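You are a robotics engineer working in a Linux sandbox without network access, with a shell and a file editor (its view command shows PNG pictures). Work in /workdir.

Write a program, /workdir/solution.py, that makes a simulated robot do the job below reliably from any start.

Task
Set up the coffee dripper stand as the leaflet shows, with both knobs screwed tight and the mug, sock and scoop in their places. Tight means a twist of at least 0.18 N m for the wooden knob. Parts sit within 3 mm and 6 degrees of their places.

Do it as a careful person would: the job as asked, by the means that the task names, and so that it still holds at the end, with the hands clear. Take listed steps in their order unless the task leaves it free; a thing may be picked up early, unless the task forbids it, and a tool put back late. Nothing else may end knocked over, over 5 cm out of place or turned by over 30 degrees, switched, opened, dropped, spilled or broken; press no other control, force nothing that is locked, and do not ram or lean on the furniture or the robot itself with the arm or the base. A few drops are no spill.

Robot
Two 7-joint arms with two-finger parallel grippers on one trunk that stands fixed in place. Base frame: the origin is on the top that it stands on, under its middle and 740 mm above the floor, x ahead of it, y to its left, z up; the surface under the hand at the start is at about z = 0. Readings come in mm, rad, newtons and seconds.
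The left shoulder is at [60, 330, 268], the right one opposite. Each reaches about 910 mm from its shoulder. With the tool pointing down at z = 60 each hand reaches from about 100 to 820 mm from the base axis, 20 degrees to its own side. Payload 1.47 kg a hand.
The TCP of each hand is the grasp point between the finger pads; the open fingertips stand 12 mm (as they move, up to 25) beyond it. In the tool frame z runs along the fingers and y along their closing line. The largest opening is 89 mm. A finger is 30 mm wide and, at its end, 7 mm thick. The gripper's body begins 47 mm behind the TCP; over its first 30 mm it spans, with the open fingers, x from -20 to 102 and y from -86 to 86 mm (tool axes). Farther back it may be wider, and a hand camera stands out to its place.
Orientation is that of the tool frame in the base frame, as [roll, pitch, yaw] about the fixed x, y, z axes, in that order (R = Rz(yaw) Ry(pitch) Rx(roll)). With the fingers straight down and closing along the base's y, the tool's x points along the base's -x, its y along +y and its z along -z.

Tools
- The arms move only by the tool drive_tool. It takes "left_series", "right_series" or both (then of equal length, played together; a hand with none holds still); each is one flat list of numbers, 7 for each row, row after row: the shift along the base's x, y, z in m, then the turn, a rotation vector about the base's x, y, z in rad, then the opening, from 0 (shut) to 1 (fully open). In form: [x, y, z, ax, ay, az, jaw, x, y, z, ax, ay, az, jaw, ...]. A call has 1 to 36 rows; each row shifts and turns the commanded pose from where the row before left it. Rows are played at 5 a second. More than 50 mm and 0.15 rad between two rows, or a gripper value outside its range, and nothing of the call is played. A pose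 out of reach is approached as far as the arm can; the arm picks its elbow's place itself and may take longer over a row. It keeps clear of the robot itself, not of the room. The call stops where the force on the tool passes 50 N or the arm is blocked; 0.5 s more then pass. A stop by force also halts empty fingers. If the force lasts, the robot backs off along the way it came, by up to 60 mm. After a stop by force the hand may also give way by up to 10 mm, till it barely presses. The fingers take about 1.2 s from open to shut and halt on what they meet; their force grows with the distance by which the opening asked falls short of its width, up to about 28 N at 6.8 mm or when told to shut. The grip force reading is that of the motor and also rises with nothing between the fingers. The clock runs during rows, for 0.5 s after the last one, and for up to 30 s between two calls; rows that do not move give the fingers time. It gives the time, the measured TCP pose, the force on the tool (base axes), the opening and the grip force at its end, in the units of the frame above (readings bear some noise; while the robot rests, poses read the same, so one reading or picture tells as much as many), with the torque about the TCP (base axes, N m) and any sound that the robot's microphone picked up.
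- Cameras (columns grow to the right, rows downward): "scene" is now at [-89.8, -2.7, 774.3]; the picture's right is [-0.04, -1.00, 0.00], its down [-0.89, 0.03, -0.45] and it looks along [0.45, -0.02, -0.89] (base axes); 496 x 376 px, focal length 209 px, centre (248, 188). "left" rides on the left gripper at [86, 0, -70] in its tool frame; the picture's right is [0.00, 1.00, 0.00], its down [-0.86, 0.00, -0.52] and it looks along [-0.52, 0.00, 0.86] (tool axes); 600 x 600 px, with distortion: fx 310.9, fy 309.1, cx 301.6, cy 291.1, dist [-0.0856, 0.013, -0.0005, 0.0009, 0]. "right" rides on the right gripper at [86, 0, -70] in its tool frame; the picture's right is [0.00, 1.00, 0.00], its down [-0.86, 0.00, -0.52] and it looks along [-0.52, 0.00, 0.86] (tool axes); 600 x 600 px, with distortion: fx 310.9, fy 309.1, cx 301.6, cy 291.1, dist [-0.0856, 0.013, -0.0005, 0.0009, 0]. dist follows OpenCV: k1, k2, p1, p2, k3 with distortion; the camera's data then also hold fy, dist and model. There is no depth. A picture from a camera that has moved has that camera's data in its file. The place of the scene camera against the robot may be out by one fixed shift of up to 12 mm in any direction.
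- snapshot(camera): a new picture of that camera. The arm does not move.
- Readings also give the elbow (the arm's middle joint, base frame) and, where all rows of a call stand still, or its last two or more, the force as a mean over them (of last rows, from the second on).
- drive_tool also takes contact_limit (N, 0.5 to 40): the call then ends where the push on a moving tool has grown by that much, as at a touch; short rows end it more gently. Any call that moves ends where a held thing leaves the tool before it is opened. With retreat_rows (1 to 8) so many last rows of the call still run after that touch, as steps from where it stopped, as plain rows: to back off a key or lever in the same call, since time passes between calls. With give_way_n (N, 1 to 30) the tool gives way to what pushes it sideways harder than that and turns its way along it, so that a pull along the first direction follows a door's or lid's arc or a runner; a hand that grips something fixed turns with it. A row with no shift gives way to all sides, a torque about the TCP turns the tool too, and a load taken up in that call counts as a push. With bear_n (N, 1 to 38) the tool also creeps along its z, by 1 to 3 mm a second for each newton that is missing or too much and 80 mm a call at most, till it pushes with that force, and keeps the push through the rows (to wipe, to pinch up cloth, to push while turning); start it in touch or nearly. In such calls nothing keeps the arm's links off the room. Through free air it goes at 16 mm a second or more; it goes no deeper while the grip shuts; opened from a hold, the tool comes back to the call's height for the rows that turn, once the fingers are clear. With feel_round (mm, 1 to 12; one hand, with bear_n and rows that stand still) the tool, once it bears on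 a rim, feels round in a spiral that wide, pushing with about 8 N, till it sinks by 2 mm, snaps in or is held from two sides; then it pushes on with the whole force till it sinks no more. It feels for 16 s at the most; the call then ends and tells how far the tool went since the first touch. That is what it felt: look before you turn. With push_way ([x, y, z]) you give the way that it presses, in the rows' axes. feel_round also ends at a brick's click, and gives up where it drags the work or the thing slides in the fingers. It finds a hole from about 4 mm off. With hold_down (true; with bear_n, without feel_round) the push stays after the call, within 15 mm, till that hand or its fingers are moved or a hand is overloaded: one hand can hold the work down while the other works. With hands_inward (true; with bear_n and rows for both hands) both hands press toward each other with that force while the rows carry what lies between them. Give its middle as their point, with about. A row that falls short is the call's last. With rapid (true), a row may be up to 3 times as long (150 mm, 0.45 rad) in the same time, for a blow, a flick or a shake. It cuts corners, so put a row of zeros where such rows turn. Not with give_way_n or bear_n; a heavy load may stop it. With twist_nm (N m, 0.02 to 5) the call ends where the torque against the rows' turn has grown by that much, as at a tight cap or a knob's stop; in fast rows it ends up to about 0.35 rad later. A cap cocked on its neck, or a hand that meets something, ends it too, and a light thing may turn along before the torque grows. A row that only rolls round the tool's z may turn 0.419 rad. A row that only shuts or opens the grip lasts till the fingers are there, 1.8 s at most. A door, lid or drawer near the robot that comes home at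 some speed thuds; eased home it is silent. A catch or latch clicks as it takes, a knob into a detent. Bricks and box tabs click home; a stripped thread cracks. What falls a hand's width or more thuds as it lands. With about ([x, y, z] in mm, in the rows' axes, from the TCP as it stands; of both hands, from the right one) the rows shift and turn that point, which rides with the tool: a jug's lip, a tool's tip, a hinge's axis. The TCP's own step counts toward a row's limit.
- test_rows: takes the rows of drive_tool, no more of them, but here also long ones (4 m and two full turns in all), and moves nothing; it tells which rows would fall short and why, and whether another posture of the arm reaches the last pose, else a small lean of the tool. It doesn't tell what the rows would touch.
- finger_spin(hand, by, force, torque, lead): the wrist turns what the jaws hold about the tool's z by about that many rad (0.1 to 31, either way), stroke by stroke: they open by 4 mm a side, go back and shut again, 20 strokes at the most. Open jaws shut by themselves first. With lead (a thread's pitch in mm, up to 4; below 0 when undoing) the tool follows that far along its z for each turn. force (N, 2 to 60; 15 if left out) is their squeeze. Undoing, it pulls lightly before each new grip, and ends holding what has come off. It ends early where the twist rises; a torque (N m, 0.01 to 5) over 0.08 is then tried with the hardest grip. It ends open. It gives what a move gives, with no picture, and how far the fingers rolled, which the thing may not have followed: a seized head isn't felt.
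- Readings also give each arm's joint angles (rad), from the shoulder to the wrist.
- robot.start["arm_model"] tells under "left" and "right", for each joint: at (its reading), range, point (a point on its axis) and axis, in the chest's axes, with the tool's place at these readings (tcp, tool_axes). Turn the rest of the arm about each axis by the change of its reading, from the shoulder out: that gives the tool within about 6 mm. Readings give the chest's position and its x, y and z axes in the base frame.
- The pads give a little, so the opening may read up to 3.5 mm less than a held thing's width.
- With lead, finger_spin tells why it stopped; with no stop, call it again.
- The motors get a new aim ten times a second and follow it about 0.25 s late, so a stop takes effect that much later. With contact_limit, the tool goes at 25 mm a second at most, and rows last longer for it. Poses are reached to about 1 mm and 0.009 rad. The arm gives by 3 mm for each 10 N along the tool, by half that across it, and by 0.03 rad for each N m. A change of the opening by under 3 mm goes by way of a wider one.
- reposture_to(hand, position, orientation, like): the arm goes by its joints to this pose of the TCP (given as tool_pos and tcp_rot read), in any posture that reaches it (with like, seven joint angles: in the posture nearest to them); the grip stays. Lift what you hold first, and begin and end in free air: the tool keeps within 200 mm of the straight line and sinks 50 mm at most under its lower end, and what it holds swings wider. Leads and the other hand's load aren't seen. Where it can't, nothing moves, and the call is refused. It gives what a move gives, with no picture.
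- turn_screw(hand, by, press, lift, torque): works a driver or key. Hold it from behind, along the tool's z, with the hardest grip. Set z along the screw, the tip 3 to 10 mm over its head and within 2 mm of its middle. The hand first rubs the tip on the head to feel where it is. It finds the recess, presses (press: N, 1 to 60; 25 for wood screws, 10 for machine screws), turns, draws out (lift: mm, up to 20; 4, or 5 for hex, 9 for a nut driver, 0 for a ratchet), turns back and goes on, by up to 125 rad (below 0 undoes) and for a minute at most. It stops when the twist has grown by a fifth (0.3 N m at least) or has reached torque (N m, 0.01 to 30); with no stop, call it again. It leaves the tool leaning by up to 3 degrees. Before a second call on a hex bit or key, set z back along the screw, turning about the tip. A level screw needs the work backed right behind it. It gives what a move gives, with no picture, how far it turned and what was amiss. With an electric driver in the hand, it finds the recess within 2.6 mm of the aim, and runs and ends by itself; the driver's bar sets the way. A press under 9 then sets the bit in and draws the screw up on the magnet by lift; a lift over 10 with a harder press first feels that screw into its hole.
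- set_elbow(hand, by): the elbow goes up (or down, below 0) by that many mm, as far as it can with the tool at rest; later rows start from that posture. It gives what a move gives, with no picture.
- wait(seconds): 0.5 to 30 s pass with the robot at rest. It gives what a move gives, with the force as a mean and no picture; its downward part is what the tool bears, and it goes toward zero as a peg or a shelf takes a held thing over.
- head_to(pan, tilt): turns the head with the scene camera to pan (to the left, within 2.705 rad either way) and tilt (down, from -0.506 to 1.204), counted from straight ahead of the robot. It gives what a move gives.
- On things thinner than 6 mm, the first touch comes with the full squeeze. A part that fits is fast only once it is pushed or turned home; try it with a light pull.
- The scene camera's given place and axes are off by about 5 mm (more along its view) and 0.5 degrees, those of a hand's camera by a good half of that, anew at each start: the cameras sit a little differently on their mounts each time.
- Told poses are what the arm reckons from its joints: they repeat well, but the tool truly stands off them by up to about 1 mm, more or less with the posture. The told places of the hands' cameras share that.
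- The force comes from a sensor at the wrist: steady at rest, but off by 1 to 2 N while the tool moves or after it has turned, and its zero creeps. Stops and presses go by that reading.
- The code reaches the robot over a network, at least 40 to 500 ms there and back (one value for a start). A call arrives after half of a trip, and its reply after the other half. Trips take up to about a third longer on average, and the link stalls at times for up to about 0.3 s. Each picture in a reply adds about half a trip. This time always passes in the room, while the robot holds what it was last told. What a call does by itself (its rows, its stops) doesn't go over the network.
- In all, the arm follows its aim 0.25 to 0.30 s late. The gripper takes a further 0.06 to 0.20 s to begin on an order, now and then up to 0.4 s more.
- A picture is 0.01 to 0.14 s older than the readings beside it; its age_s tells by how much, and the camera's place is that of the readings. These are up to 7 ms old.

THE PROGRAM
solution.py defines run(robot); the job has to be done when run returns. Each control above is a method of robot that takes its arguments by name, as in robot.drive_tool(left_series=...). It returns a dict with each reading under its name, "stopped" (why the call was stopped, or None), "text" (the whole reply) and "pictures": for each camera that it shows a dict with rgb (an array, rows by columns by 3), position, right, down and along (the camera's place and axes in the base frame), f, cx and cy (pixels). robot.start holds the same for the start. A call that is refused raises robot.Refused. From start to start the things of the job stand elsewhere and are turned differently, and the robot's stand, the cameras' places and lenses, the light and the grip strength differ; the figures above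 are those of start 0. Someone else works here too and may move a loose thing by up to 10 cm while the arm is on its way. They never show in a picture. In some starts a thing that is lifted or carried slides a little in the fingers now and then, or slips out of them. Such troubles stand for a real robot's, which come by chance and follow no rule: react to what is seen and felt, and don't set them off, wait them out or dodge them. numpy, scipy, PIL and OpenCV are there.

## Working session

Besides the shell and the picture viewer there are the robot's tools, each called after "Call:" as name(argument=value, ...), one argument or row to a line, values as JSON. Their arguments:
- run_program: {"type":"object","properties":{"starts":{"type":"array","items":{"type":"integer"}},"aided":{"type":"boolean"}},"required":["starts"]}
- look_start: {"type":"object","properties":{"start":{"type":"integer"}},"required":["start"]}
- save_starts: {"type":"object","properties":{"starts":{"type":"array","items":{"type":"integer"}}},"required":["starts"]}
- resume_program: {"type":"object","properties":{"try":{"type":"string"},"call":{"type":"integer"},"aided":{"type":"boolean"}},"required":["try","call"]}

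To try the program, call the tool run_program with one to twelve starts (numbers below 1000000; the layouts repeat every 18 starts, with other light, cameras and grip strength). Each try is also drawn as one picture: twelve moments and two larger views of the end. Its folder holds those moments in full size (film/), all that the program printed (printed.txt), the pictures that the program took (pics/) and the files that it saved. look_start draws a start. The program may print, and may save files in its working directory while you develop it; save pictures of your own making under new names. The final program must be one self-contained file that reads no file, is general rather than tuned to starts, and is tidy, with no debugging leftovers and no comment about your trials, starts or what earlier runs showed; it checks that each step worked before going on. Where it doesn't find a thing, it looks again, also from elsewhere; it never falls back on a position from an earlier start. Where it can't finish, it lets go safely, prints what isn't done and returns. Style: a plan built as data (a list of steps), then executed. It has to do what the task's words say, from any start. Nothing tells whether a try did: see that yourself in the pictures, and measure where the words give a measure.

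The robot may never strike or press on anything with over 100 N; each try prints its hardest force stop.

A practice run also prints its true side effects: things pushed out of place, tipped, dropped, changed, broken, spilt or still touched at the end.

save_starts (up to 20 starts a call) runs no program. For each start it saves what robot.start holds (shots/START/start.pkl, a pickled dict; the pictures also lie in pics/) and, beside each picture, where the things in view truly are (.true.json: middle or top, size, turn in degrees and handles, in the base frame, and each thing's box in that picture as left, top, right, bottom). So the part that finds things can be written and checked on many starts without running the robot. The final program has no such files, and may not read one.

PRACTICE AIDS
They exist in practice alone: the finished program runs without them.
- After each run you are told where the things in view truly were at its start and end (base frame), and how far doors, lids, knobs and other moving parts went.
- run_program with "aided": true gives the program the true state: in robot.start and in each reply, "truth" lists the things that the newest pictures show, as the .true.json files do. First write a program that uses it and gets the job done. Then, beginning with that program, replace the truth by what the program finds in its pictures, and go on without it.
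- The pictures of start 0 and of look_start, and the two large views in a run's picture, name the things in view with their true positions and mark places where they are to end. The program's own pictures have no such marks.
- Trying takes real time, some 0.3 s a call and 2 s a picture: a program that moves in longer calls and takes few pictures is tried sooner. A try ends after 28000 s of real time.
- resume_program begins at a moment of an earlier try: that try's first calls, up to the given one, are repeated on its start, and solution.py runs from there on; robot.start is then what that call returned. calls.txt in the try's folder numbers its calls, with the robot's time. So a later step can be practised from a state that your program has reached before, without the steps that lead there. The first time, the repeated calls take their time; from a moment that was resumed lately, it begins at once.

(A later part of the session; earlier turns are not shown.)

```bash
cd /workdir; cat src/40_world.py src/50_body.py
```

```text
# ------------------------------------------------------------------------------------- what is where, and room to move

TABLE_HALF, PLANK = np.array([600.0, 375.0]), 125.0
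WALL_BEHIND_TABLE, CEILING = 90.0, 900.0
FAR = 40.0
TRAVEL_SLACK = 14.0
JOINT_LEVER = np.array([750, 750, 550, 550, 300, 300, 150.0])


class World:
    """The program's belief: the table (x along it, y toward the wall), the things, and the state of both arms.

    The arms keep above `floor`, which is raised for as long as there may be things that have not been found. `booked`
    lists postures that an arm is about to take, and that the other arm has to leave free. While a thing is missing,
    the arms keep off the pose in which it was `last_seen`.
    """

    def __init__(self):
        self.table, self.floor = None, 0.0
        self.things = [Thing(name, shape) for name, shape in (
            ("leaflet", LEAFLET), ("base", BASE), ("top", TOP), ("post A", POST), ("post B", POST), ("mug", MUG),
            ("beaker", BEAKER), ("sock", SOCK), ("block", BLOCK), ("scoop", SCOOP), ("knob A", KNOB),
            ("knob B", KNOB))]
        self.joints, self.tool, self.opening = {}, {}, {}
        self.booked, self.last_seen = {hand: [] for hand in HANDS}, {}

    def __getitem__(self, name):
        return next(thing for thing in self.things if thing.name == name)

    def located(self):
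        return [thing for thing in self.things if thing.pose is not None]

    def poses(self):
        return {thing: thing.pose for thing in self.located()}

    def load_of(self, hand):
        return next((thing for thing in self.things if thing.holder == hand), None)

    def frame(self):
        """The base and what stands on it to carry the other parts."""
        return [thing for thing in self.located()
                if thing.shape is BASE or thing.seat is not None and thing.shape in (POST, TOP)]

    def put(self, thing, pose):
        """Records a thing's pose; what sits on the base follows the base."""
        thing.pose = pose
        if thing.holder:
            thing.in_tool = inverse(self.tool[thing.holder]) @ pose
        elif thing.seat is not None:
            thing.seat = inverse(self["base"].pose) @ pose
        elif thing.shape is BASE:
            for part in self.things:
                if part.seat is not None:
                    part.pose = pose @ part.seat

    def forget(self, thing):
        """Records that it is not known where a thing is, nor what sits on it."""
        riders = [part for part in self.things if part.seat is not None] if thing.shape is BASE else []
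        for part in (thing, *riders):
            part.pose = None
        thing.seat = None

    def drop(self, thing):
        """Records that a thing has fallen, for a first guess straight down."""
        rest = thing.shape.rests[0]
        thing.holder, thing.pose = None, shift(*(thing.centre - apply(rest, thing.shape.centre))[:2]) @ rest

    def inside_table(self, points):
        """How far points lie inside the table's outline; negative beyond it."""
        return (TABLE_HALF - np.abs(apply(inverse(self.table), points)[..., :2])).min(-1)

    def arm_balls(self, hand, joints=None):
        """Rows of (x, y, z, radius) that cover an arm and its gripper, as it stands or in another posture."""
        centres, radii, position, rotation = link_balls(hand, self.joints[hand] if joints is None else joints)
        gripper = np.r_[palm_balls(self.opening[hand]), finger_balls(self.opening[hand])]
        return np.r_[np.c_[centres, radii], np.c_[gripper[:, :3] @ rotation.T + position, gripper[:, 3]]]

    def swept(self, hand, path):
        return np.concatenate([self.arm_balls(hand, joints) for joints in path])


def ball_gaps(balls, others):
    """How far each of some balls is from the nearest of the others."""
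    return (cdist(balls[:, :3], others[:, :3]) - others[:, 3] - balls[:, 3:]).min(1)


class Mover:
    """Measures the room around one arm, with its fingers at some opening and perhaps a load in them.

    A clearance is what is left after the safety margins, so anything from zero up is fine. `seating` leaves the load
    itself out, for moves that end in touch; `alone` assumes that the other arm will have made way.
    """

    def __init__(self, world, hand, opening, load=None, in_tool=None, slack=0.0, seating=False, alone=False):
        self.world, self.hand, self.slack = world, hand, slack
        groups = [palm_balls(opening) + (0, 0, 0, 4), finger_balls(opening) + (0, 0, 0, 0.5)]
        if load and not seating:
            groups.append(np.c_[apply(in_tool, load.shape.balls[:, :3]), load.shape.balls[:, 3]])
        self.balls = np.concatenate(groups) + (0, 0, 0, slack)
        poses = {**world.last_seen, **world.poses()}
        self.obstacles = [(inverse(pose), apply(pose, thing.shape.centre), thing.shape.radius, thing.shape, 2.0)
                          for thing, pose in poses.items() if thing is not load and thing.shape is not LEAFLET]
        self.obstacles += [(np.eye(4), solid.frame[:3, 3], solid.radius, solid, 3.0) for solid in TRUNK]
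        leaflet = world["leaflet"].pose
        if leaflet is not None:
            self.obstacles += [(inverse(leaflet), apply(leaflet, solid.frame[:3, 3]), solid.radius, solid, 10.0)
                               for solid in LEAFLET.solids + LEAFLET_PROP]
        self.columns = [(np.eye(4), solid.frame[:3, 3], solid.radius, solid, 2.0) for solid in COLUMNS]
        self.other_arm = None if alone else world.swept(OTHER[hand], [None, *world.booked[OTHER[hand]]])

    def room(self, points, radii, columns=True, floor=True):
        """Least clearance of each set of balls, points (n, balls, 3), to all that is not this arm."""
        wall = TABLE_HALF[1] + WALL_BEHIND_TABLE - (points - self.world.table[:3, 3]) @ self.world.table[:3, 1]
        left = np.min([CEILING - points[..., 2], wall] + [points[..., 2] - self.world.floor] * floor, axis=0)
        left = np.minimum(left - radii, FAR).ravel()
        flat, needed = points.reshape(-1, 3), np.tile(radii, len(points))
        obstacles = self.obstacles + (self.columns if columns else [])
        near = cdist([o[1] for o in obstacles], flat) - needed < np.array([[o[2] + o[4] + FAR] for o in obstacles])
        for (to_local, _, _, body, margin), rows in zip(obstacles, near):
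            if rows.any():
                left[rows] = np.minimum(left[rows], body.distance(apply(to_local, flat[rows])) - needed[rows] - margin)
        if self.other_arm is not None:
            left = np.minimum(left, (cdist(flat, self.other_arm[:, :3]) - self.other_arm[:, 3]).min(1) - needed - 6)
        return left.reshape(len(points), -1).min(1)

    def hand_points(self, positions, rotations):
        return self.balls[:, :3] @ np.swapaxes(rotations, 1, 2) + positions[:, None]

    def hand_room(self, poses):
        poses = np.asarray(poses)
        return self.room(self.hand_points(poses[:, :3, 3], poses[:, :3, :3]), self.balls[:, 3])

    def arm_room(self, joints):
        centres, radii, positions, rotations = link_balls(self.hand, joints)
        points = np.concatenate([centres, self.hand_points(positions, rotations)], 1)
        needed = np.r_[radii + 10 + self.slack / 2, self.balls[:, 3]]
        own = norm(points[:, OUTER_START:, None] - centres[:, None, :UPPER_COUNT + 1], axis=-1)
        own = (own - needed[OUTER_START:, None] - radii[:UPPER_COUNT + 1]).min((1, 2))
        return np.min([own, self.room(points[:, :UPPER_COUNT], needed[:UPPER_COUNT], columns=False),
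                       self.room(points[:, UPPER_COUNT:], needed[UPPER_COUNT:])], axis=0)

    def ranked_postures(self, pose):
        """The postures that reach a pose with room to spare, the most comfortable first, and their costs."""
        joints = postures(self.hand, pose, 120)
        cost = (0.5 * swivel(self.hand, joints) ** 2 + 4 * np.maximum(0.4 - limit_margin(joints), 0)
                + 3 * np.maximum(0.25 - np.abs(joints[:, 1]), 0) + 2 * np.maximum(0.3 - np.abs(joints[:, 5]), 0)
                + 0.12 * (joints[:, [2, 4]] ** 2).sum(1)
                + np.abs(joints - self.world.joints[self.hand]) @ JOINT_LEVER / 12000)
        joints, cost = joints[cost < 5], cost[cost < 5]
        if not len(joints):
            return joints, cost
        room = self.arm_room(joints)
        cost = cost + (FAR - room) / 80
        order = [i for i in np.argsort(cost) if room[i] >= 0]
        return joints[order], cost[order]

    def free_swing(self, joints, point, most):
        """How far, up to `most` degrees, the tool can swing about the vertical through a point; and the postures."""
        tool, passed = tool_pose(self.hand, joints), [joints]
        angles = np.linspace(0, most, int(np.ceil(abs(most) / 7)) + 1)
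        for angle in angles[1:]:
            way = follow(self.hand, passed[-1], [swung(tool, point, angle)])
            if way is None or limit_margin(way[-1]) < 0.25:
                break
            passed.append(way[-1])
        count = 1 + np.cumprod(self.arm_room(np.array(passed))[1:] >= 0).sum()
        return angles[count - 1], passed[:count]

    def route(self, start, goal):
        """Postures that lead from start to goal by straight moves of the joints, or None."""
        ends = np.array([start, goal])
        ends_room = self.arm_room(ends)[:, None]

        def advance(a, b):
            """b if the move from a to b is free, or else a posture short of what is in the way."""
            line = np.linspace(a, b, int(np.abs(b - a) @ JOINT_LEVER / 25) + 2)
            for first in range(0, len(line), 24):
                samples = line[first:first + 24]
                allowed = (ends_room - 1 + 0.03 * np.abs(samples - ends[:, None]) @ JOINT_LEVER).min(0)
                blocked = self.arm_room(samples) < np.minimum(allowed, 0)
                if blocked.any():
                    return line[int(0.7 * (first + blocked.argmax()))]
            return b

        def is_free(a, b):
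            return advance(a, b) is b

        if is_free(start, goal):
            return [start, goal]
        for height in (70, 150):
            lifts = [follow(self.hand, end, [raised(tool_pose(self.hand, end), height)]) for end in ends]
            path = [start, *(lift[-1] for lift in lifts if lift is not None), goal]
            if all(map(is_free, path, path[1:])):
                return shortened(path, is_free)
        path = grow_trees(start, goal, advance)
        return path and shortened(path, is_free)


def length(path):
    """The effort of a path of postures; a move across the table comes to about 1."""
    return (np.abs(np.diff(path, axis=0)) @ JOINT_LEVER).sum() / 2500


def folded_postures(roll):
    """Postures with the hand drawn in high up and pointing down, all round the shoulder."""
    return np.array([(swing, lift, 0, bend, 0, np.pi - lift - bend, roll) for swing in np.arange(-2.8, 2.9, 0.35)
                     for lift, bend in ((-0.3, 1.9), (-0.2, 1.4), (-0.6, 1.9))])


def grow_trees(start, goal, advance, rounds=250):
    """Joins two postures by growing a random tree from each toward the other."""
    random = np.random.default_rng(1)
    trees, hubs = [[[start]], [[goal]]], folded_postures((start[6] + goal[6]) / 2)

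    def grow(tree, target):
        branch = min(tree, key=lambda branch: np.abs(branch[-1] - target) @ JOINT_LEVER)
        node = advance(branch[-1], target)
        if (node != branch[-1]).any():
            tree.append(branch + [node])
        return branch + [node]

    for count in range(rounds):
        target = start + random.random() * (goal - start)
        if count % 3 == 0:
            target = hubs[np.argmin(np.abs(hubs[:, 0] - target[0]) + random.random(len(hubs)))]
        target = target + random.normal(0, (0.3 + count / 200) * (0.3 if count % 3 == 0 else 1), 7)
        branch = grow(trees[count % 2], np.clip(target, JOINT_LOW + 0.15, JOINT_HIGH - 0.15))
        facing = grow(trees[1 - count % 2], branch[-1])
        if facing[-1] is branch[-1]:
            path = branch + facing[-2::-1]
            return path[::-1] if count % 2 else path
    return None


def shortened(path, is_free):
    """Drops the corners of a path that are not needed and draws the others in."""
    for pull in (1.0, 0.6, 0.3, 1.0):
        index = 1
        while index < len(path) - 1:
            before, corner, after = path[index - 1:index + 2]
            if pull == 1.0 and is_free(before, after):
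                path = path[:index] + path[index + 1:]
                continue
            drawn = corner + pull * ((before + after) / 2 - corner)
            if pull < 1.0 and is_free(before, drawn) and is_free(drawn, after):
                path = path[:index] + [drawn] + path[index + 1:]
            index += 1
    return path


# ------------------------------------------------------------------------------------------------- moving the robot

class Body:
    """Drives the robot and keeps the world's record of the arms up to date."""

    def __init__(self, robot, world):
        self.robot, self.world = robot, world
        self.readings = {}
        self.jaw = {hand: 1.0 for hand in HANDS}
        self.note(robot.start)

    def note(self, reply):
        self.readings.update(reply)
        for hand in HANDS:
            rotation = Rotation.from_euler("xyz", self.readings[hand + "_tcp_rot"]).as_matrix()
            self.world.tool[hand] = make_pose(self.readings[hand + "_tool_pos"], rotation)
            self.world.joints[hand] = np.array(self.readings[hand + "_joint angles"])
            self.world.opening[hand] = self.readings[hand + "_opening"]
            load = self.world.load_of(hand)
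            if load:
                load.pose = self.world.tool[hand] @ load.in_tool

    def call(self, control, **arguments):
        try:
            reply = getattr(self.robot, control)(**arguments)
        except self.robot.Refused as refusal:
            raise Refusal(f"{control} was refused: {refusal}") from None
        self.note(reply)
        for hand in HANDS:
            load = self.world.load_of(hand)
            if load and self.world.opening[hand] < 5:
                self.world.drop(load)
                raise Trouble(f"the {load.name} slipped out of the fingers")
        return reply

    def mover(self, hand, **options):
        load = self.world.load_of(hand)
        return Mover(self.world, hand, self.world.opening[hand], load, load and load.in_tool, **options)

    def play(self, hand, steps, **feel):
        """Plays rows of shifts (mm) and turns; tells whether they were stopped by what the hand was to feel for."""
        for first in range(0, len(steps), 36):
            rows = [np.r_[step[:3] / 1000, step[3:], self.jaw[hand]] for step in steps[first:first + 36]]
            stopped = self.call("drive_tool", **{hand + "_series": np.ravel(rows).tolist()}, **feel)["stopped"]
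            if stopped and not feel:
                raise Trouble(f"the {hand} hand was stopped: {stopped}")
            if stopped:
                return True
        return False

    def glide(self, hand, *poses, step=16.0, **feel):
        """Moves the tool on straight lines through the poses."""
        steps = []
        for start, end in zip((self.world.tool[hand], *poses), poses):
            change = difference(start, end)
            count = int(max(norm(change[:3]) / step, norm(change[3:]) / 0.1)) + 1
            steps += [change / count] * count
        return self.play(hand, steps, **feel)

    def swing(self, hand, point, angle, pace, sink=0.0, **feel):
        """Swings the tool about the vertical through a point, by `pace` degrees a row, sinking as it goes."""
        shares = np.linspace(0, 1, int(abs(angle) / pace) + 2)
        poses = [raised(swung(self.world.tool[hand], point, share * angle), -share * sink) for share in shares]
        return self.play(hand, list(map(difference, poses, poses[1:])), **feel)

    def roll(self, hand, angle, pace, **feel):
        """Rolls a tool that points straight down."""
        count = int(abs(angle) / pace) + 1
        return self.play(hand, [np.r_[np.zeros(5), np.radians(angle) / count]] * count, **feel)

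    def settle(self, hand, pose, tolerance=0.25):
        """Takes out what is left of the tool's distance from a pose that it has nearly reached."""
        for _ in range(4):
            distance, angle = gap(self.world.tool[hand], pose)
            if distance < tolerance and angle < tolerance:
                return
            self.play(hand, [difference(self.world.tool[hand], pose), np.zeros(6), np.zeros(6)])

    def set_opening(self, hand, opening):
        jaw = float(np.clip(opening / FULL_OPENING, 0, 1))
        if jaw != self.jaw[hand]:
            self.jaw[hand] = jaw
            self.play(hand, [np.zeros(6)] * 2)

    def route(self, hand, goal):
        return self.mover(hand, slack=TRAVEL_SLACK).route(self.world.joints[hand], goal)

    def travel(self, options):
        """Goes through free air to the cheapest of some (cost, hand, posture), the way counted in; gives the hand."""
        options = [[cost + length([self.world.joints[hand], goal]), cost, hand, goal, None] for cost, hand, goal in options]
        for _ in range(12):
            if not options:
                break
            options.sort(key=lambda option: option[0])
            _, cost, hand, goal, path = options.pop(0)
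            if path is None:
                path = self.route(hand, goal)
                options += [[cost + length(path), cost, hand, goal, path]] if path else []
            elif self.follow_path(hand, path):
                return hand
            else:
                options = [option[:4] + [None] for option in options]
        ready = [option for option in options if option[4]]
        if ready and self.follow_path(ready[0][2], ready[0][4]):
            return ready[0][2]
        raise Blocked("there is no free way for the arm")

    def follow_path(self, hand, path):
        """Follows a path of postures, finding a new one where the arm strays from it; tells whether it arrived."""
        goal = path[-1]
        for _ in range(3):
            try:
                if all(self.hop(hand, joints) or joints is goal for joints in waypoints(hand, path)):
                    return True
            except Refusal:
                return False
            path = self.route(hand, goal)
            if path is None:
                break
        return False

    def make_way(self, hand, needed, wanted=50.0):
        """Takes an idle arm away from the postures that the other arm is going to need."""
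        busy = self.world.swept(OTHER[hand], needed)

        def distance(joints):
            gaps = ball_gaps(self.world.arm_balls(hand, joints), busy)
            return min(gaps[:UPPER_COUNT].min() * 1.5, gaps[UPPER_COUNT:].min(), 170)

        now = distance(self.world.joints[hand])
        if now < wanted:
            self.park(hand, lambda joints: np.inf if distance(joints) <= now else
                      max(wanted - distance(joints), 0) / 15 - distance(joints) / 80)

    def park(self, hand, cost):
        """Draws an arm in, to the folded posture that costs least, if it can get there."""
        parked = folded_postures(np.clip(self.world.joints[hand][6], -2, 2))
        parked = parked[self.mover(hand, slack=1.5 * TRAVEL_SLACK).arm_room(parked) >= 0]
        options = [(cost(joints), hand, joints) for joints in parked]
        with suppress(Blocked):
            self.travel([option for option in options if np.isfinite(option[0])])

    def reach(self, hand, goal, needed):
        """Brings an arm to a posture; the other arm makes way for that, and for the postures that are needed next."""
        way = list(np.linspace(self.world.joints[hand], goal, 6))
        self.make_way(OTHER[hand], needed + way[2:])
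        try:
            self.travel([(0, hand, goal)])
        except Blocked:
            self.make_way(OTHER[hand], needed + way, wanted=150)
            self.travel([(0, hand, goal)])
        self.make_way(OTHER[hand], needed, wanted=25)
        if ball_gaps(self.world.arm_balls(OTHER[hand]), self.world.swept(hand, needed)).min() < 10:
            raise Blocked("the arms are in each other's way")

    def hop(self, hand, joints):
        """One straight move of the joints; tells whether the arm took the posture that was asked."""
        pose = tool_pose(hand, joints)
        reply = self.call("reposture_to", hand=hand, position=pose[:3, 3].tolist(), like=joints.tolist(),
                          orientation=roll_pitch_yaw(pose))
        if reply["stopped"]:
            raise Trouble(f"the {hand} arm was stopped on its way: {reply['stopped']}")
        return np.abs(self.world.joints[hand] - joints).max() < 0.2


def waypoints(hand, path):
    """Cuts a path into moves so short that the tool stays near the straight line between their ends."""
    found = []
    for start, end in zip(path, path[1:]):
        for count in range(1, 9):
            line = np.linspace(start, end, 2 * count + 1)
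            tcp = arm_frames(hand, line)[1]["tcp"]
            bulge = norm(tcp[1::2] - (tcp[:-1:2] + tcp[2::2]) / 2, axis=1).max()
            sag = (np.minimum(tcp[:-1:2, 2], tcp[2::2, 2]) - tcp[1::2, 2]).max()
            if bulge < 110 and sag < 25 and np.abs(end - start).max() / count < 2.2:
                break
        found += list(line[2:-1:2]) + [end]
    return found
```

```bash
cd /workdir; cat src/60_views.py src/62_search.py src/64_fit.py
```

```text
# ------------------------------------------------------------------------------------------------------- pictures

# For warmth, redness and brightness: where a colour begins, is full, starts to fade and ends.
COLOURS = {
    "red wood": ((0.3, 0.8, 5, 6), None, None),
    "light wood": ((0.18, 0.36, 0.85, 1.2), (-1, -0.9, 0.06, 0.12), None),
    "brass": ((0.18, 0.4, 5, 6), (-2, -1.9, 0.0, 0.05), None),
    "clay": ((0.2, 0.4, 0.95, 1.2), (0.02, 0.07, 1, 2), None),
    "cloth": ((0.1, 0.2, 0.5, 0.7), (-1, -0.9, 0.0, 0.04), None),
    "blue": ((-6, -5, -0.5, -0.25), None, None),
    "paper": ((0.0, 0.08, 0.3, 0.45), None, (0.1, 0.3, 1.0, 1.3)),
    "grey": ((-0.4, -0.2, 0.08, 0.18), None, None),
}


class View:
    """One picture, with its camera's geometry and the parts of the robot that may stand in it.

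    The camera stands off its told place by two twists: `mount`, shared by all its pictures, and this picture's `own`.
    """

    def __init__(self, camera, picture, world, mount):
        self.camera, self.mount, self.own = camera, mount, np.zeros(6)
        self.rgb = np.asarray(picture["rgb"], np.float32)
        self.size = np.array(self.rgb.shape[1::-1])
        axes = Rotation.from_matrix(np.c_[picture["right"], picture["down"], picture["along"]]).as_matrix()
        self.told = make_pose(picture["position"], axes)
        self.focal = np.array([picture["f"], picture.get("fy", picture["f"])])
        self.middle = np.array([picture["cx"], picture["cy"]]) - 0.5
        self.lens = np.array(picture.get("dist", np.zeros(5)), float)
        self.tools = dict(world.tool)
        self.robot = robot_bodies(world, camera)
        self.update()
        self.hidden = self.robot_mask()
        self.tones, self.likeness = self.balanced_tones(world), {}

    def update(self):
        self.pose = self.told @ from_twist(self.mount + self.own)
        self.eye = self.pose[:3, 3]

    def pose_of(self, thing):
        """Where a thing was when the picture was taken."""
        return self.tools[thing.holder] @ thing.in_tool if thing.holder else thing.pose

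    def project(self, points):
        """Pixels of points; those behind the camera or far off its axis land far outside the picture."""
        local = (points - self.eye) @ self.pose[:3, :3]
        depth = np.maximum(local[..., 2], 1e-3)
        x, y = local[..., 0] / depth, local[..., 1] / depth
        k1, k2, p1, p2, k3 = self.lens
        r2 = np.minimum(x * x + y * y, 3.0)
        scale = 1 + r2 * (k1 + r2 * (k2 + r2 * k3))
        bent = np.stack([x * scale + 2 * p1 * x * y + p2 * (r2 + 2 * np.minimum(x * x, 3)),
                         y * scale + 2 * p2 * x * y + p1 * (r2 + 2 * np.minimum(y * y, 3))], -1)
        return np.clip(bent * self.focal + self.middle, -2e4, 2e4)

    def rays(self, pixels):
        """Directions through pixels, scaled to a depth of 1."""
        flat = cv2.undistortPoints(((pixels - self.middle) / self.focal)[:, None], np.eye(3), self.lens)[:, 0]
        return np.c_[flat, np.ones(len(flat))] @ self.pose[:3, :3].T

    def depth(self, points):
        return (points - self.eye) @ self.pose[:3, 2]

    def on_plane(self, pixels, height):
        rays = self.rays(pixels)
        return self.eye + rays * ((height - self.eye[2]) / np.minimum(rays[:, 2], -1e-3))[:, None]

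    def frames(self, pixels, border=0):
        return ((pixels >= border) & (pixels <= self.size - 1 - border)).all(-1)

    def sample(self, image, pixels):
        """Values of an image at an array (rows, columns, 2) of pixels; zero outside."""
        return cv2.remap(image, pixels.astype(np.float32), None, cv2.INTER_LINEAR)

    def fill(self, mask, corners, value=1):
        """Paints a convex piece, cut off just in front of the camera."""
        depth = self.depth(corners)
        front, back = corners[depth > 12], corners[depth <= 12]
        if len(front) < 1:
            return
        share = ((depth[depth > 12] - 12)[:, None] / (depth[depth > 12][:, None] - depth[depth <= 12]))[..., None]
        corners = np.r_[front, (front[:, None] + share * (back - front[:, None])).reshape(-1, 3)]
        corners = corners[cv2.convexHull(self.project(corners).astype(np.float32), returnPoints=False)[:, 0]]
        outline = np.linspace(corners, np.roll(corners, -1, 0), 6, endpoint=False, axis=1).reshape(-1, 3)
        cv2.fillPoly(mask, [self.project(outline).round().astype(np.int32)], value)

    def robot_mask(self):
        mask = np.zeros(self.size[::-1], np.uint8)
        for pose, solid in self.robot:
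            self.fill(mask, apply(pose, solid.corners))
        return cv2.dilate(mask, np.ones((5, 5), np.uint8)) > 0

    def balanced_tones(self, world):
        """Warmth, redness and brightness of each pixel, counted from those of the grey table."""
        red, green, blue = np.moveaxis(np.log(cv2.GaussianBlur(self.rgb, (0, 0), 0.6) + 6), 2, 0)
        tones = np.dstack([red - blue, (red + blue) / 2 - green, green])
        rows, columns = np.nonzero(~self.hidden[::5, ::5])
        points = self.on_plane(np.c_[columns, rows] * 5.0, 0.0)
        on_top = norm(points - (100, 0, 0), axis=1) < 300 if world.table is None else world.inside_table(points) > 20
        seen = tones[rows * 5, columns * 5]
        neutral = np.abs(seen[:, 0]) < 0.4
        seen = seen[neutral & on_top] if (neutral & on_top).sum() > 150 else seen[neutral]
        return tones - np.median(seen[np.abs(seen[:, 0] - np.percentile(seen[:, 0], 15)) < 0.1], 0)

    def like(self, colour):
        """How much each pixel looks like a colour, from 0 to 1."""
        if colour not in self.likeness:
            shares = [np.interp(self.tones[..., channel], limits, (0, 1, 1, 0))
                      for channel, limits in enumerate(COLOURS[colour]) if limits]
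            print_size = 9 if colour == "paper" else 1
            self.likeness[colour] = cv2.morphologyEx(np.prod(shares, axis=0).astype(np.float32), cv2.MORPH_CLOSE,
                                                     np.ones((print_size, print_size)))
        return self.likeness[colour]


BALL = Solid(np.concatenate([ring(np.cos(a), np.sin(a), count=10) for a in (-1.3, -0.7, 0, 0.7, 1.3)]) * 1.08)


def robot_bodies(world, camera):
    """The robot as (pose, convex solid) pairs, less the housing of the camera that looks."""
    bodies = [(np.eye(4), solid) for solid in COLUMNS + (TRUNK[:3] if camera == "scene" else TRUNK)]
    for hand in HANDS:
        solids = hand_solids(world.opening[hand]) + ([] if hand == camera else CAMERA_HOUSING)
        bodies += [(world.tool[hand], solid) for solid in solids]
        centres, radii, _, _ = link_balls(hand, world.joints[hand])
        pieces = [np.r_[BALL.corners * radii[i] + centres[i], BALL.corners * radii[i + 1] + centres[i + 1]]
                  for i in range(LINK_COUNT - 1)]
        bodies += [(np.eye(4), Solid(corners)) for corners in pieces]
    return bodies


# -------------------------------------------------------------------------------------------------- finding things

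def find_table(views, cell=PLANK / 16):
    """Pose of the table's rectangle, from the edges and plank seams that the views show in the plane of its top."""
    ticks = np.arange(-140, 141) * cell
    plane = np.stack(np.broadcast_arrays(ticks[None, :], ticks[:, None], 0.0), -1)
    total, count = np.zeros(plane.shape[:2] + (5,), np.float32), np.zeros(plane.shape[:2] + (1,), np.float32)
    for view in views:
        pixels = view.project(plane)
        known = cv2.erode(view.sample((~view.hidden).astype(np.float32), pixels), np.ones((5, 5))) > 0.99
        smooth = cv2.medianBlur(view.tones, 5)
        tones = view.sample(smooth, pixels)[..., ::2] * np.float32((3, 1))
        seams = np.clip(view.tones[..., 2] - smooth[..., 2], 0, 0.08) * view.like("grey")
        seams = view.sample(cv2.dilate(seams, np.ones((3, 3))), pixels)
        total += np.dstack([*np.gradient(cv2.GaussianBlur(tones, (0, 0), 0.8), axis=(1, 0)), seams]) * known[..., None]
        count += known[..., None]
    slopes, seams = np.split(total / np.maximum(count, 1), [4], axis=2)
    slopes, seams = slopes / (norm(slopes, axis=2, keepdims=True) + 0.05), seams[..., 0] / 0.08
    half_x, half_y = np.round(TABLE_HALF / cell).astype(int)
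    best = (-np.inf, None)
    for yaw in range(180):
        frame, spin = turn(2, yaw), cv2.getRotationMatrix2D((140, 140), yaw, 1.0)
        turned, lines = (cv2.warpAffine(image, spin, seams.shape) for image in (slopes, seams))
        along, across = (np.hypot(*(turned[..., c] * frame[0, k] + turned[..., c + 2] * frame[1, k] for c in (0, 1)))
                         for k in (0, 1))
        lines = lines - (np.roll(lines, 3, 0) + np.roll(lines, -3, 0)) / 2
        sides, lines = (cv2.blur(image, (2 * half_x + 1, 1)) * half_x for image in (across - along, lines))
        ends = cv2.blur(along - across, (1, 2 * half_y + 1)) * half_y
        score = sum(np.roll(sides, k * half_y, 0) + np.roll(ends, k * half_x, 1) for k in (1, -1))
        score += sum(np.roll(lines, 16 * k, 0) for k in range(-2, 3))
        for foot in apply(inverse(frame), list(SHOULDER.values())):
            score[:, np.abs(ticks - foot[0]) > TABLE_HALF[0] - 30] = -np.inf
            score[np.abs(ticks - foot[1]) > TABLE_HALF[1] - 30] = -np.inf
        row, column = np.unravel_index(score.argmax(), score.shape)
        if score[row, column] > best[0]:
            best = (score[row, column], frame @ shift(ticks[column], ticks[row]))
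    return best[1]


def covered(view, things):
    """Mask of the pixels that the robot or these things take up."""
    mask = np.zeros(view.size[::-1], np.uint8)
    for thing in things:
        for solid in thing.shape.solids:
            view.fill(mask, apply(view.pose_of(thing), solid.corners))
    grow = 2 * int(view.focal[0] / 110) + 1
    return (cv2.dilate(mask, np.ones((grow, grow), np.uint8)) > 0) | view.hidden


class Evidence:
    """How well the colours in some views bear out a shape at given poses; other things' pixels count for nothing."""

    def __init__(self, world, views, thing):
        self.world, self.views, self.shape = world, views, thing.shape
        self.palette = sorted(set(self.shape.colours))
        self.dot_layer = np.array([self.palette.index(colour) for colour in self.shape.dot_colours])
        self.maps, self.free = [], []
        for view in views:
            others = [other for other in world.located() if other is not thing and not (
                thing.shape is SOCK and other.shape is BEAKER)]
            free = ~covered(view, others)
            against = 0.35 + 0.65 * view.like("grey")
            layers = [(view.like(colour) - (1 - view.like(colour)) * against) * free for colour in self.palette]
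            self.maps.append(np.pad(np.array(layers, np.float32), ((0, 0), (1, 1), (1, 1))))
            self.free.append(np.pad(free, 1))

    def weigh(self, poses, index, count=None):
        """For each pose, in one view: the pixels for it less those against it, the pixels seen, and all of its pixels."""
        view, shape, dots = self.views[index], self.shape, slice(count)
        rotations = np.swapaxes(poses[:, :3, :3], 1, 2)
        points = shape.dots[dots] @ rotations + poses[:, None, :3, 3]
        facing = np.einsum("pnj,pnj->pn", shape.normals[dots] @ rotations, view.eye - points)
        weight = np.maximum(facing, 0) * view.focal[0] ** 2 / np.maximum(view.depth(points), 100) ** 3
        weight *= shape.dot_area * len(shape.dots) / points.shape[1]
        column, row = np.moveaxis(np.clip(view.project(points) + 1.5, 0, view.size + 1).astype(int), 2, 0)
        return ((weight * self.maps[index][self.dot_layer[dots], row, column]).sum(1),
                (weight * self.free[index][row, column]).sum(1), weight.sum(1))

    def score(self, poses):
        return sum(self.weigh(poses, index, 400)[0] for index in range(len(self.views)))

    def judge(self, pose):
        """The share of the visible surface that has the right colour (-1 to 1), and the share that is best seen."""
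        support, seen, whole = np.array([self.weigh(pose[None], index) for index in range(len(self.views))])[..., 0].T
        return support.sum() / max(seen.sum(), 1.0), (seen / np.maximum(whole, 1.0)).max()

    def seeds(self, index, rest, spacing):
        """Places on the table near which a view shows the shape's colours."""
        view = self.views[index]
        shown = cv2.morphologyEx(np.uint8(self.maps[index].max(0)[1:-1, 1:-1] > 0.3), cv2.MORPH_OPEN, np.ones((3, 3)))
        rows, columns = np.nonzero(shown[::2, ::2])
        if not len(rows):
            return np.zeros((0, 2))
        points = view.on_plane(np.c_[columns, rows] * 2.0, apply(rest, self.shape.centre)[2])
        cells = np.unique(np.round(points[self.world.inside_table(points) > -10, :2] / spacing), axis=0)
        reach = int(min(0.4 * self.shape.radius, 32) / spacing)
        around = np.array(list(itertools.product(range(-reach, reach + 1), repeat=2)))
        places = np.unique((cells[:, None] + around).reshape(-1, 2), axis=0) * spacing
        return places[self.world.inside_table(np.c_[places, np.zeros(len(places))]) > 0.3 * self.shape.radius - 20]

    def best_poses(self, rests, first=0):
        """For each way of lying, the pose on the table that fits best, with its score; tries the views from `first` on."""
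        random, found = np.random.default_rng(2), []
        spacing = float(np.clip(self.shape.radius / 10, 5, 20))
        for rest in rests:
            centred = shift(*-apply(rest, self.shape.centre)[:2]) @ rest
            round_ = self.shape.spins and abs(rest[2, 2]) > 0.99
            yaws = [0.0] if round_ else np.radians(np.arange(0, 360, 15 if self.shape.radius < 80 else 10))
            tries = []
            for index in range(first, len(self.views)):
                places = np.array([(x, y, yaw) for x, y in self.seeds(index, rest, spacing) for yaw in yaws])
                if len(places):
                    scores = np.concatenate([self.weigh(laid(part, centred), index, 70)[0]
                                             for part in np.array_split(places, len(places) // 3000 + 1)])
                    tries += distinct(places[np.argsort(-scores)[:600]], self.shape.radius)
            if not tries:
                continue
            tries = np.array(tries)
            for size in (1.0, 0.7, 0.5, 0.3, 0.2, 0.1):
                moves = random.normal(0, 1, (len(tries), 30, 3)) * size * (spacing, spacing, 0.2 * (not round_))
                moves[:, 0] = 0
                moved = tries[:, None] + moves
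                scores = self.score(laid(moved.reshape(-1, 3), centred)).reshape(len(tries), -1)
                order = np.argsort(-scores.max(1))[:max(3, len(tries) * 2 // 3)]
                tries = moved[order, scores[order].argmax(1)]
            found.append((scores.max(), laid(tries[:1], centred)[0]))
        return sorted(found, key=lambda entry: -entry[0])


class SheetEvidence(Evidence):
    """The leaflet is large, flat and often close to a camera, so its pixels are counted along their rays."""

    def weigh(self, poses, index, count=None):
        view, sheets = self.views[index], poses @ SHEET
        pixels = evenly_spread(6 * (count or 600))[:, :2] * (view.size - 1)
        column, row = (pixels + 1.5).astype(int).T
        eye = np.einsum("pj,pjk->pk", view.eye - sheets[:, :3, 3], sheets[:, :3, :3])[:, None]
        rays = view.rays(pixels) @ sheets[:, :3, :3]
        t = -eye[..., 1:2] / np.where(np.abs(rays[..., 1:2]) < 1e-6, 1e-6, rays[..., 1:2])
        weight = ((np.abs(eye + t * rays)[..., ::2] < SHEET_HALF) & (t > 0)).all(-1) * view.size.prod() / len(pixels)
        return weight @ self.maps[index][0, row, column], weight @ self.free[index][row, column], weight.sum(1)


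def laid(places, rest):
    """Poses from rows of (x, y, yaw)."""
    poses = np.tile(np.eye(4), (len(places), 1, 1))
    poses[:, :3, :3], poses[:, :2, 3] = axis_rotation(2, places[:, 2]), places[:, :2]
    return poses @ rest


def distinct(places, radius, count=6):
    """The first few of the rows (x, y, yaw) that are not near one another."""
    kept = []
    while len(places) and len(kept) < count:
        kept.append(places[0])
        turned = np.abs(np.angle(np.exp(1j * (places[:, 2] - places[0, 2]))))
        places = places[(norm(places[:, :2] - places[0, :2], axis=1) > 0.4 * radius) | (turned > 0.7)]
    return kept


# ------------------------------------------------------------------------------------------- measuring by the edges

def spread(sideways, upward, tilt, yaw):
    """How far a pose may be off, in mm and degrees, as six standard deviations in base axes (if held: tool axes)."""
    return np.array([sideways, sideways, upward, *np.radians((tilt, tilt, yaw))])


LYING_FLAT, LYING_LOOSELY = spread(20, 0.2, 0.1, 20), spread(20, 3, 6, 20)
SEATED, STANDING_FAST = spread(2, 2, 2, 6), spread(1.5, 0.4, 0.4, 2)
HELD = np.array([3, 1.2, 3, *np.radians((1.2, 3, 1.5))])
MOUNT_SPREAD, VIEW_SPREAD = spread(2, 2, 0.25, 0.25), spread(0.6, 0.6, 0.12, 0.12)
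WIDE_SEARCH, NARROW_SEARCH = (14, 10, 7, 4, 3, 2.5), (5, 3.5, 2.5, 2.5)


@dataclass
class Support:
    """The share of a thing's visible outline that lies on an edge, and the number of points that were tried."""
    share: float
    count: int

    @property
    def merit(self):
        return self.count * (self.share - 0.45)

    @property
    def confirms(self):
        return self.share >= 0.5 and self.count >= 15

    @property
    def denies(self):
        return self.share < 0.35 and self.count >= 30


def sight_blocked(world, view, thing, points):
    """Which points near a thing's outline are hidden by something else, or lie against something of its colour."""
    rays = points - view.eye
    distance, blocked = norm(rays, axis=1), np.zeros(len(points), bool)
    for other in world.located():
        pose = view.pose_of(other)
        near = norm(np.cross(apply(pose, other.shape.centre) - view.eye, rays), axis=1) < other.shape.radius * distance
        if other is not thing and near.any():
            hit = other.shape.first_hit(apply(inverse(pose), view.eye), rays[near] @ pose[:3, :3])
            alike = other.shape.colours[0] == thing.shape.colours[0]
            blocked[near] |= hit < (np.inf if alike else 1 - 4 / distance[near])
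    column, row = np.clip(view.project(points).round().astype(int), 0, view.size - 1).T
    behind = np.flatnonzero(view.hidden[row, column] & ~blocked)
    for pose, solid in view.robot if len(behind) else ():
        enter, leave = solid.crossing(apply(inverse(pose), view.eye), rays[behind] @ pose[:3, :3])
        blocked[behind] |= (enter < leave) & (leave > 0) & (enter < 1.01)
    return blocked


def outline(world, view, thing):
    """Points on the edges of a thing that a view shows, in the thing's frame, with their outward steps and colours."""
    shape, pose = thing.shape, view.pose_of(thing)
    eye = apply(inverse(pose), view.eye)
    shown = np.flatnonzero((shape.edge_faces @ np.r_[eye, 1]).prod(1) < 0)
    starts, ends = np.swapaxes(shape.edge_ends[shown], 0, 1)
    middles = (starts + ends) / 2 - eye
    counts = norm(np.cross(ends - starts, middles), axis=1) / (middles ** 2).sum(1) * view.focal[0] / 2.5
    marks = np.arange(0.5, counts.sum(), max(1.0, counts.sum() / 500))
    which = np.searchsorted(np.cumsum(counts), marks)
    edge, along = shown[which], (ends - starts)[which]
    points = starts[which] + along * ((np.cumsum(counts)[which] - marks) / counts[which])[:, None]
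    outward = unit(np.cross(along, points - eye))
    outward *= (np.sign((outward * shape.edge_away[edge]).sum(1)) * norm(points - eye, axis=1) / view.focal[0])[:, None]
    hit = shape.first_hit(eye, points + outward - eye)
    keep = np.where(shape.edge_is_rim[edge], hit > 1 - 1.5 / norm(points - eye, axis=1), np.isinf(hit))
    keep &= view.frames(view.project(apply(pose, points)), 6)
    for hole in shape.holes:
        keep &= shape.edge_is_rim[edge] | ~hole.contains(points)
    for side in (2.5, -2.5):
        keep[keep] = ~sight_blocked(world, view, thing, apply(pose, (points + side * outward)[keep]))
    return points[keep], outward[keep], shape.edge_colours[edge][keep]


def edge_offsets(view, pixels, normals, colours, reach):
    """How far outward along each normal the picture shows the edge of that colour, and how clearly (0 to 1)."""
    offsets = np.arange(-reach - 4, reach + 4.1, 0.5)
    lines = pixels[:, None] + offsets[:, None] * normals[:, None]
    sideways = normals[:, None, ::-1] * (1, -1)
    rgb = sum(view.sample(view.rgb, lines + k * sideways) for k in (-1, 0, 1)) / 3
    like = np.zeros(lines.shape[:2])
    for colour in set(colours):
        like[colours == colour] = view.sample(view.like(colour), lines[colours == colour])
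    slope = ndimage.gaussian_filter1d(rgb, 1.5, axis=1, order=1)
    slope = norm(slope - 0.6 * slope.mean(2, keepdims=True), axis=2)
    contrast = slope / (ndimage.uniform_filter1d(rgb.mean(2), 7, axis=1) + 20)
    like = ndimage.uniform_filter1d(like, 4, axis=1)
    middle, before, after = slope[:, 8:-8], slope[:, 7:-9], slope[:, 9:-7]
    clarity = (contrast / (contrast + 0.025))[:, 8:-8] * (0.25 + 0.75 * like[:, 4:-12]) * (1 - 0.4 * like[:, 13:-3])
    clarity *= (middle >= before) & (middle > after)
    best = np.arange(len(pixels)), (clarity * (1 - 0.35 * (offsets[8:-8] / reach) ** 2)).argmax(1)
    bend = np.minimum(before[best] + after[best] - 2 * middle[best], -1e-6)
    return offsets[8:-8][best[1]] + 0.25 * np.clip((before[best] - after[best]) / bend, -1, 1), clarity[best]


def edge_equations(world, view, thing, reach):
    """Misses in pixels, their clarity, and how they change with a twist of the thing and with one of the camera."""
    local, outward, colours = outline(world, view, thing)
    if len(local) < 5:
        return None
    pose = view.pose_of(thing)
    points = apply(pose, local)
    pixels = view.project(points)
    jacobian = np.stack([view.project(points + 0.1 * axis) - pixels for axis in (X, Y, Z)], 2) * 10
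    outward = outward @ pose[:3, :3].T
    along = np.einsum("nij,nj->ni", jacobian, np.cross(outward, points - view.eye))
    normals = unit(along[:, ::-1] * (1, -1))
    normals *= np.sign(np.einsum("ni,nij,nj->n", normals, jacobian, outward))[:, None]
    misses, clarity = edge_offsets(view, pixels, normals, colours, reach)
    gain = np.einsum("ni,nij->nj", normals, jacobian)
    by_thing = np.c_[gain @ pose[:3, :3], np.cross(local - thing.shape.centre, gain @ pose[:3, :3])]
    by_camera = -np.c_[gain @ view.pose[:3, :3], np.cross(points - view.eye, gain) @ view.pose[:3, :3]]
    return misses, clarity, by_thing, by_camera


def fit(world, views, spreads, reaches=WIDE_SEARCH, calibrate=False):
    """Moves things, and a little the cameras, until their outlines lie on the edges in the views.

    spreads maps each thing, the base first, to how far its pose may be off. Gives each thing's support.
    """
    cameras = sorted({view.camera for view in views}) if calibrate else []
    slots = {key: np.arange(6) + 6 * index for index, key in enumerate([*spreads, *views, *cameras])}
    state, prior = np.zeros(6 * len(slots)), np.zeros((6 * len(slots),) * 2)
    first_poses = {thing: thing.pose @ shift(*thing.shape.centre) for thing in spreads}
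    for thing, deviations in spreads.items():
        whiten = np.kron(np.eye(2), (thing.in_tool if thing.holder else thing.pose)[:3, :3]) / deviations[:, None]
        prior[np.ix_(slots[thing], slots[thing])] = whiten.T @ whiten + np.diag([0, 0, 0, 0, 0, 1e8 * thing.shape.spins])
    for view in views:
        state[slots[view]], prior[slots[view], slots[view]] = view.own, VIEW_SPREAD ** -2
        if calibrate:
            state[slots[view.camera]], prior[slots[view.camera], slots[view.camera]] = view.mount, MOUNT_SPREAD ** -2
    for reach in reaches:
        rows, misses, clarity, owners = [np.zeros((0, len(state)))], [], [], []
        for view, thing in itertools.product(views, spreads):
            found = edge_equations(world, view, thing, reach)
            if found:
                rows.append(np.zeros((len(found[0]), len(state))))
                rows[-1][:, slots[thing]], rows[-1][:, slots[view]] = found[2:]
                if calibrate:
                    rows[-1][:, slots[view.camera]] = found[3]
                misses, clarity, owners = misses + list(found[0]), clarity + list(found[1]), owners + [thing] * len(found[0])
        rows, misses, clarity, step = np.concatenate(rows), np.array(misses), np.array(clarity), np.zeros(len(state))
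        for scale in np.geomspace(reach / 2, max(reach / 6, 0.5), 4):
            weights = np.clip(3 * clarity - 0.3, 0, 1) / (1 + ((misses - rows @ step) / scale) ** 2) ** 1.5 / max(scale, 0.8) ** 2
            step = np.linalg.solve(rows.T * weights @ rows + prior, rows.T @ (weights * misses) - prior @ state)
        state = state + step
        for thing, pose in first_poses.items():
            world.put(thing, pose @ from_twist(state[slots[thing]]) @ shift(*-thing.shape.centre))
        for view in views:
            view.own = state[slots[view]]
            if calibrate:
                view.mount[:] = state[slots[view.camera]]
            view.update()
    on_edge = (np.abs(misses - rows @ step) < 1.2) & (clarity > 0.15)
    return {thing: Support(on_edge[own].sum() / max(own.sum(), 1), own.sum())
            for thing in spreads for own in [np.array([owner is thing for owner in owners], bool)]}


def best_fit(world, views, thing, spreads, poses, searches=(WIDE_SEARCH,)):
    """Fits a thing from each of some poses, with its landmarks; keeps the best outcome if the edges bear it out."""
    def state():
        return [(part, part.pose) for part in spreads], [(view, view.own) for view in views]

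    def restore(parts, twists):
        for part, pose in parts:
            world.put(part, pose)
        for view, view.own in twists:
            view.update()

    first, outcomes = state(), []
    for pose, reaches in itertools.product(poses, searches):
        world.put(thing, pose)
        outcomes.append((fit(world, views, spreads, reaches)[thing], state()))
        restore(*first)
    support, best = max(outcomes, key=lambda outcome: (outcome[0].confirms, outcome[0].merit))
    if support.confirms:
        restore(*best)
    return support
```

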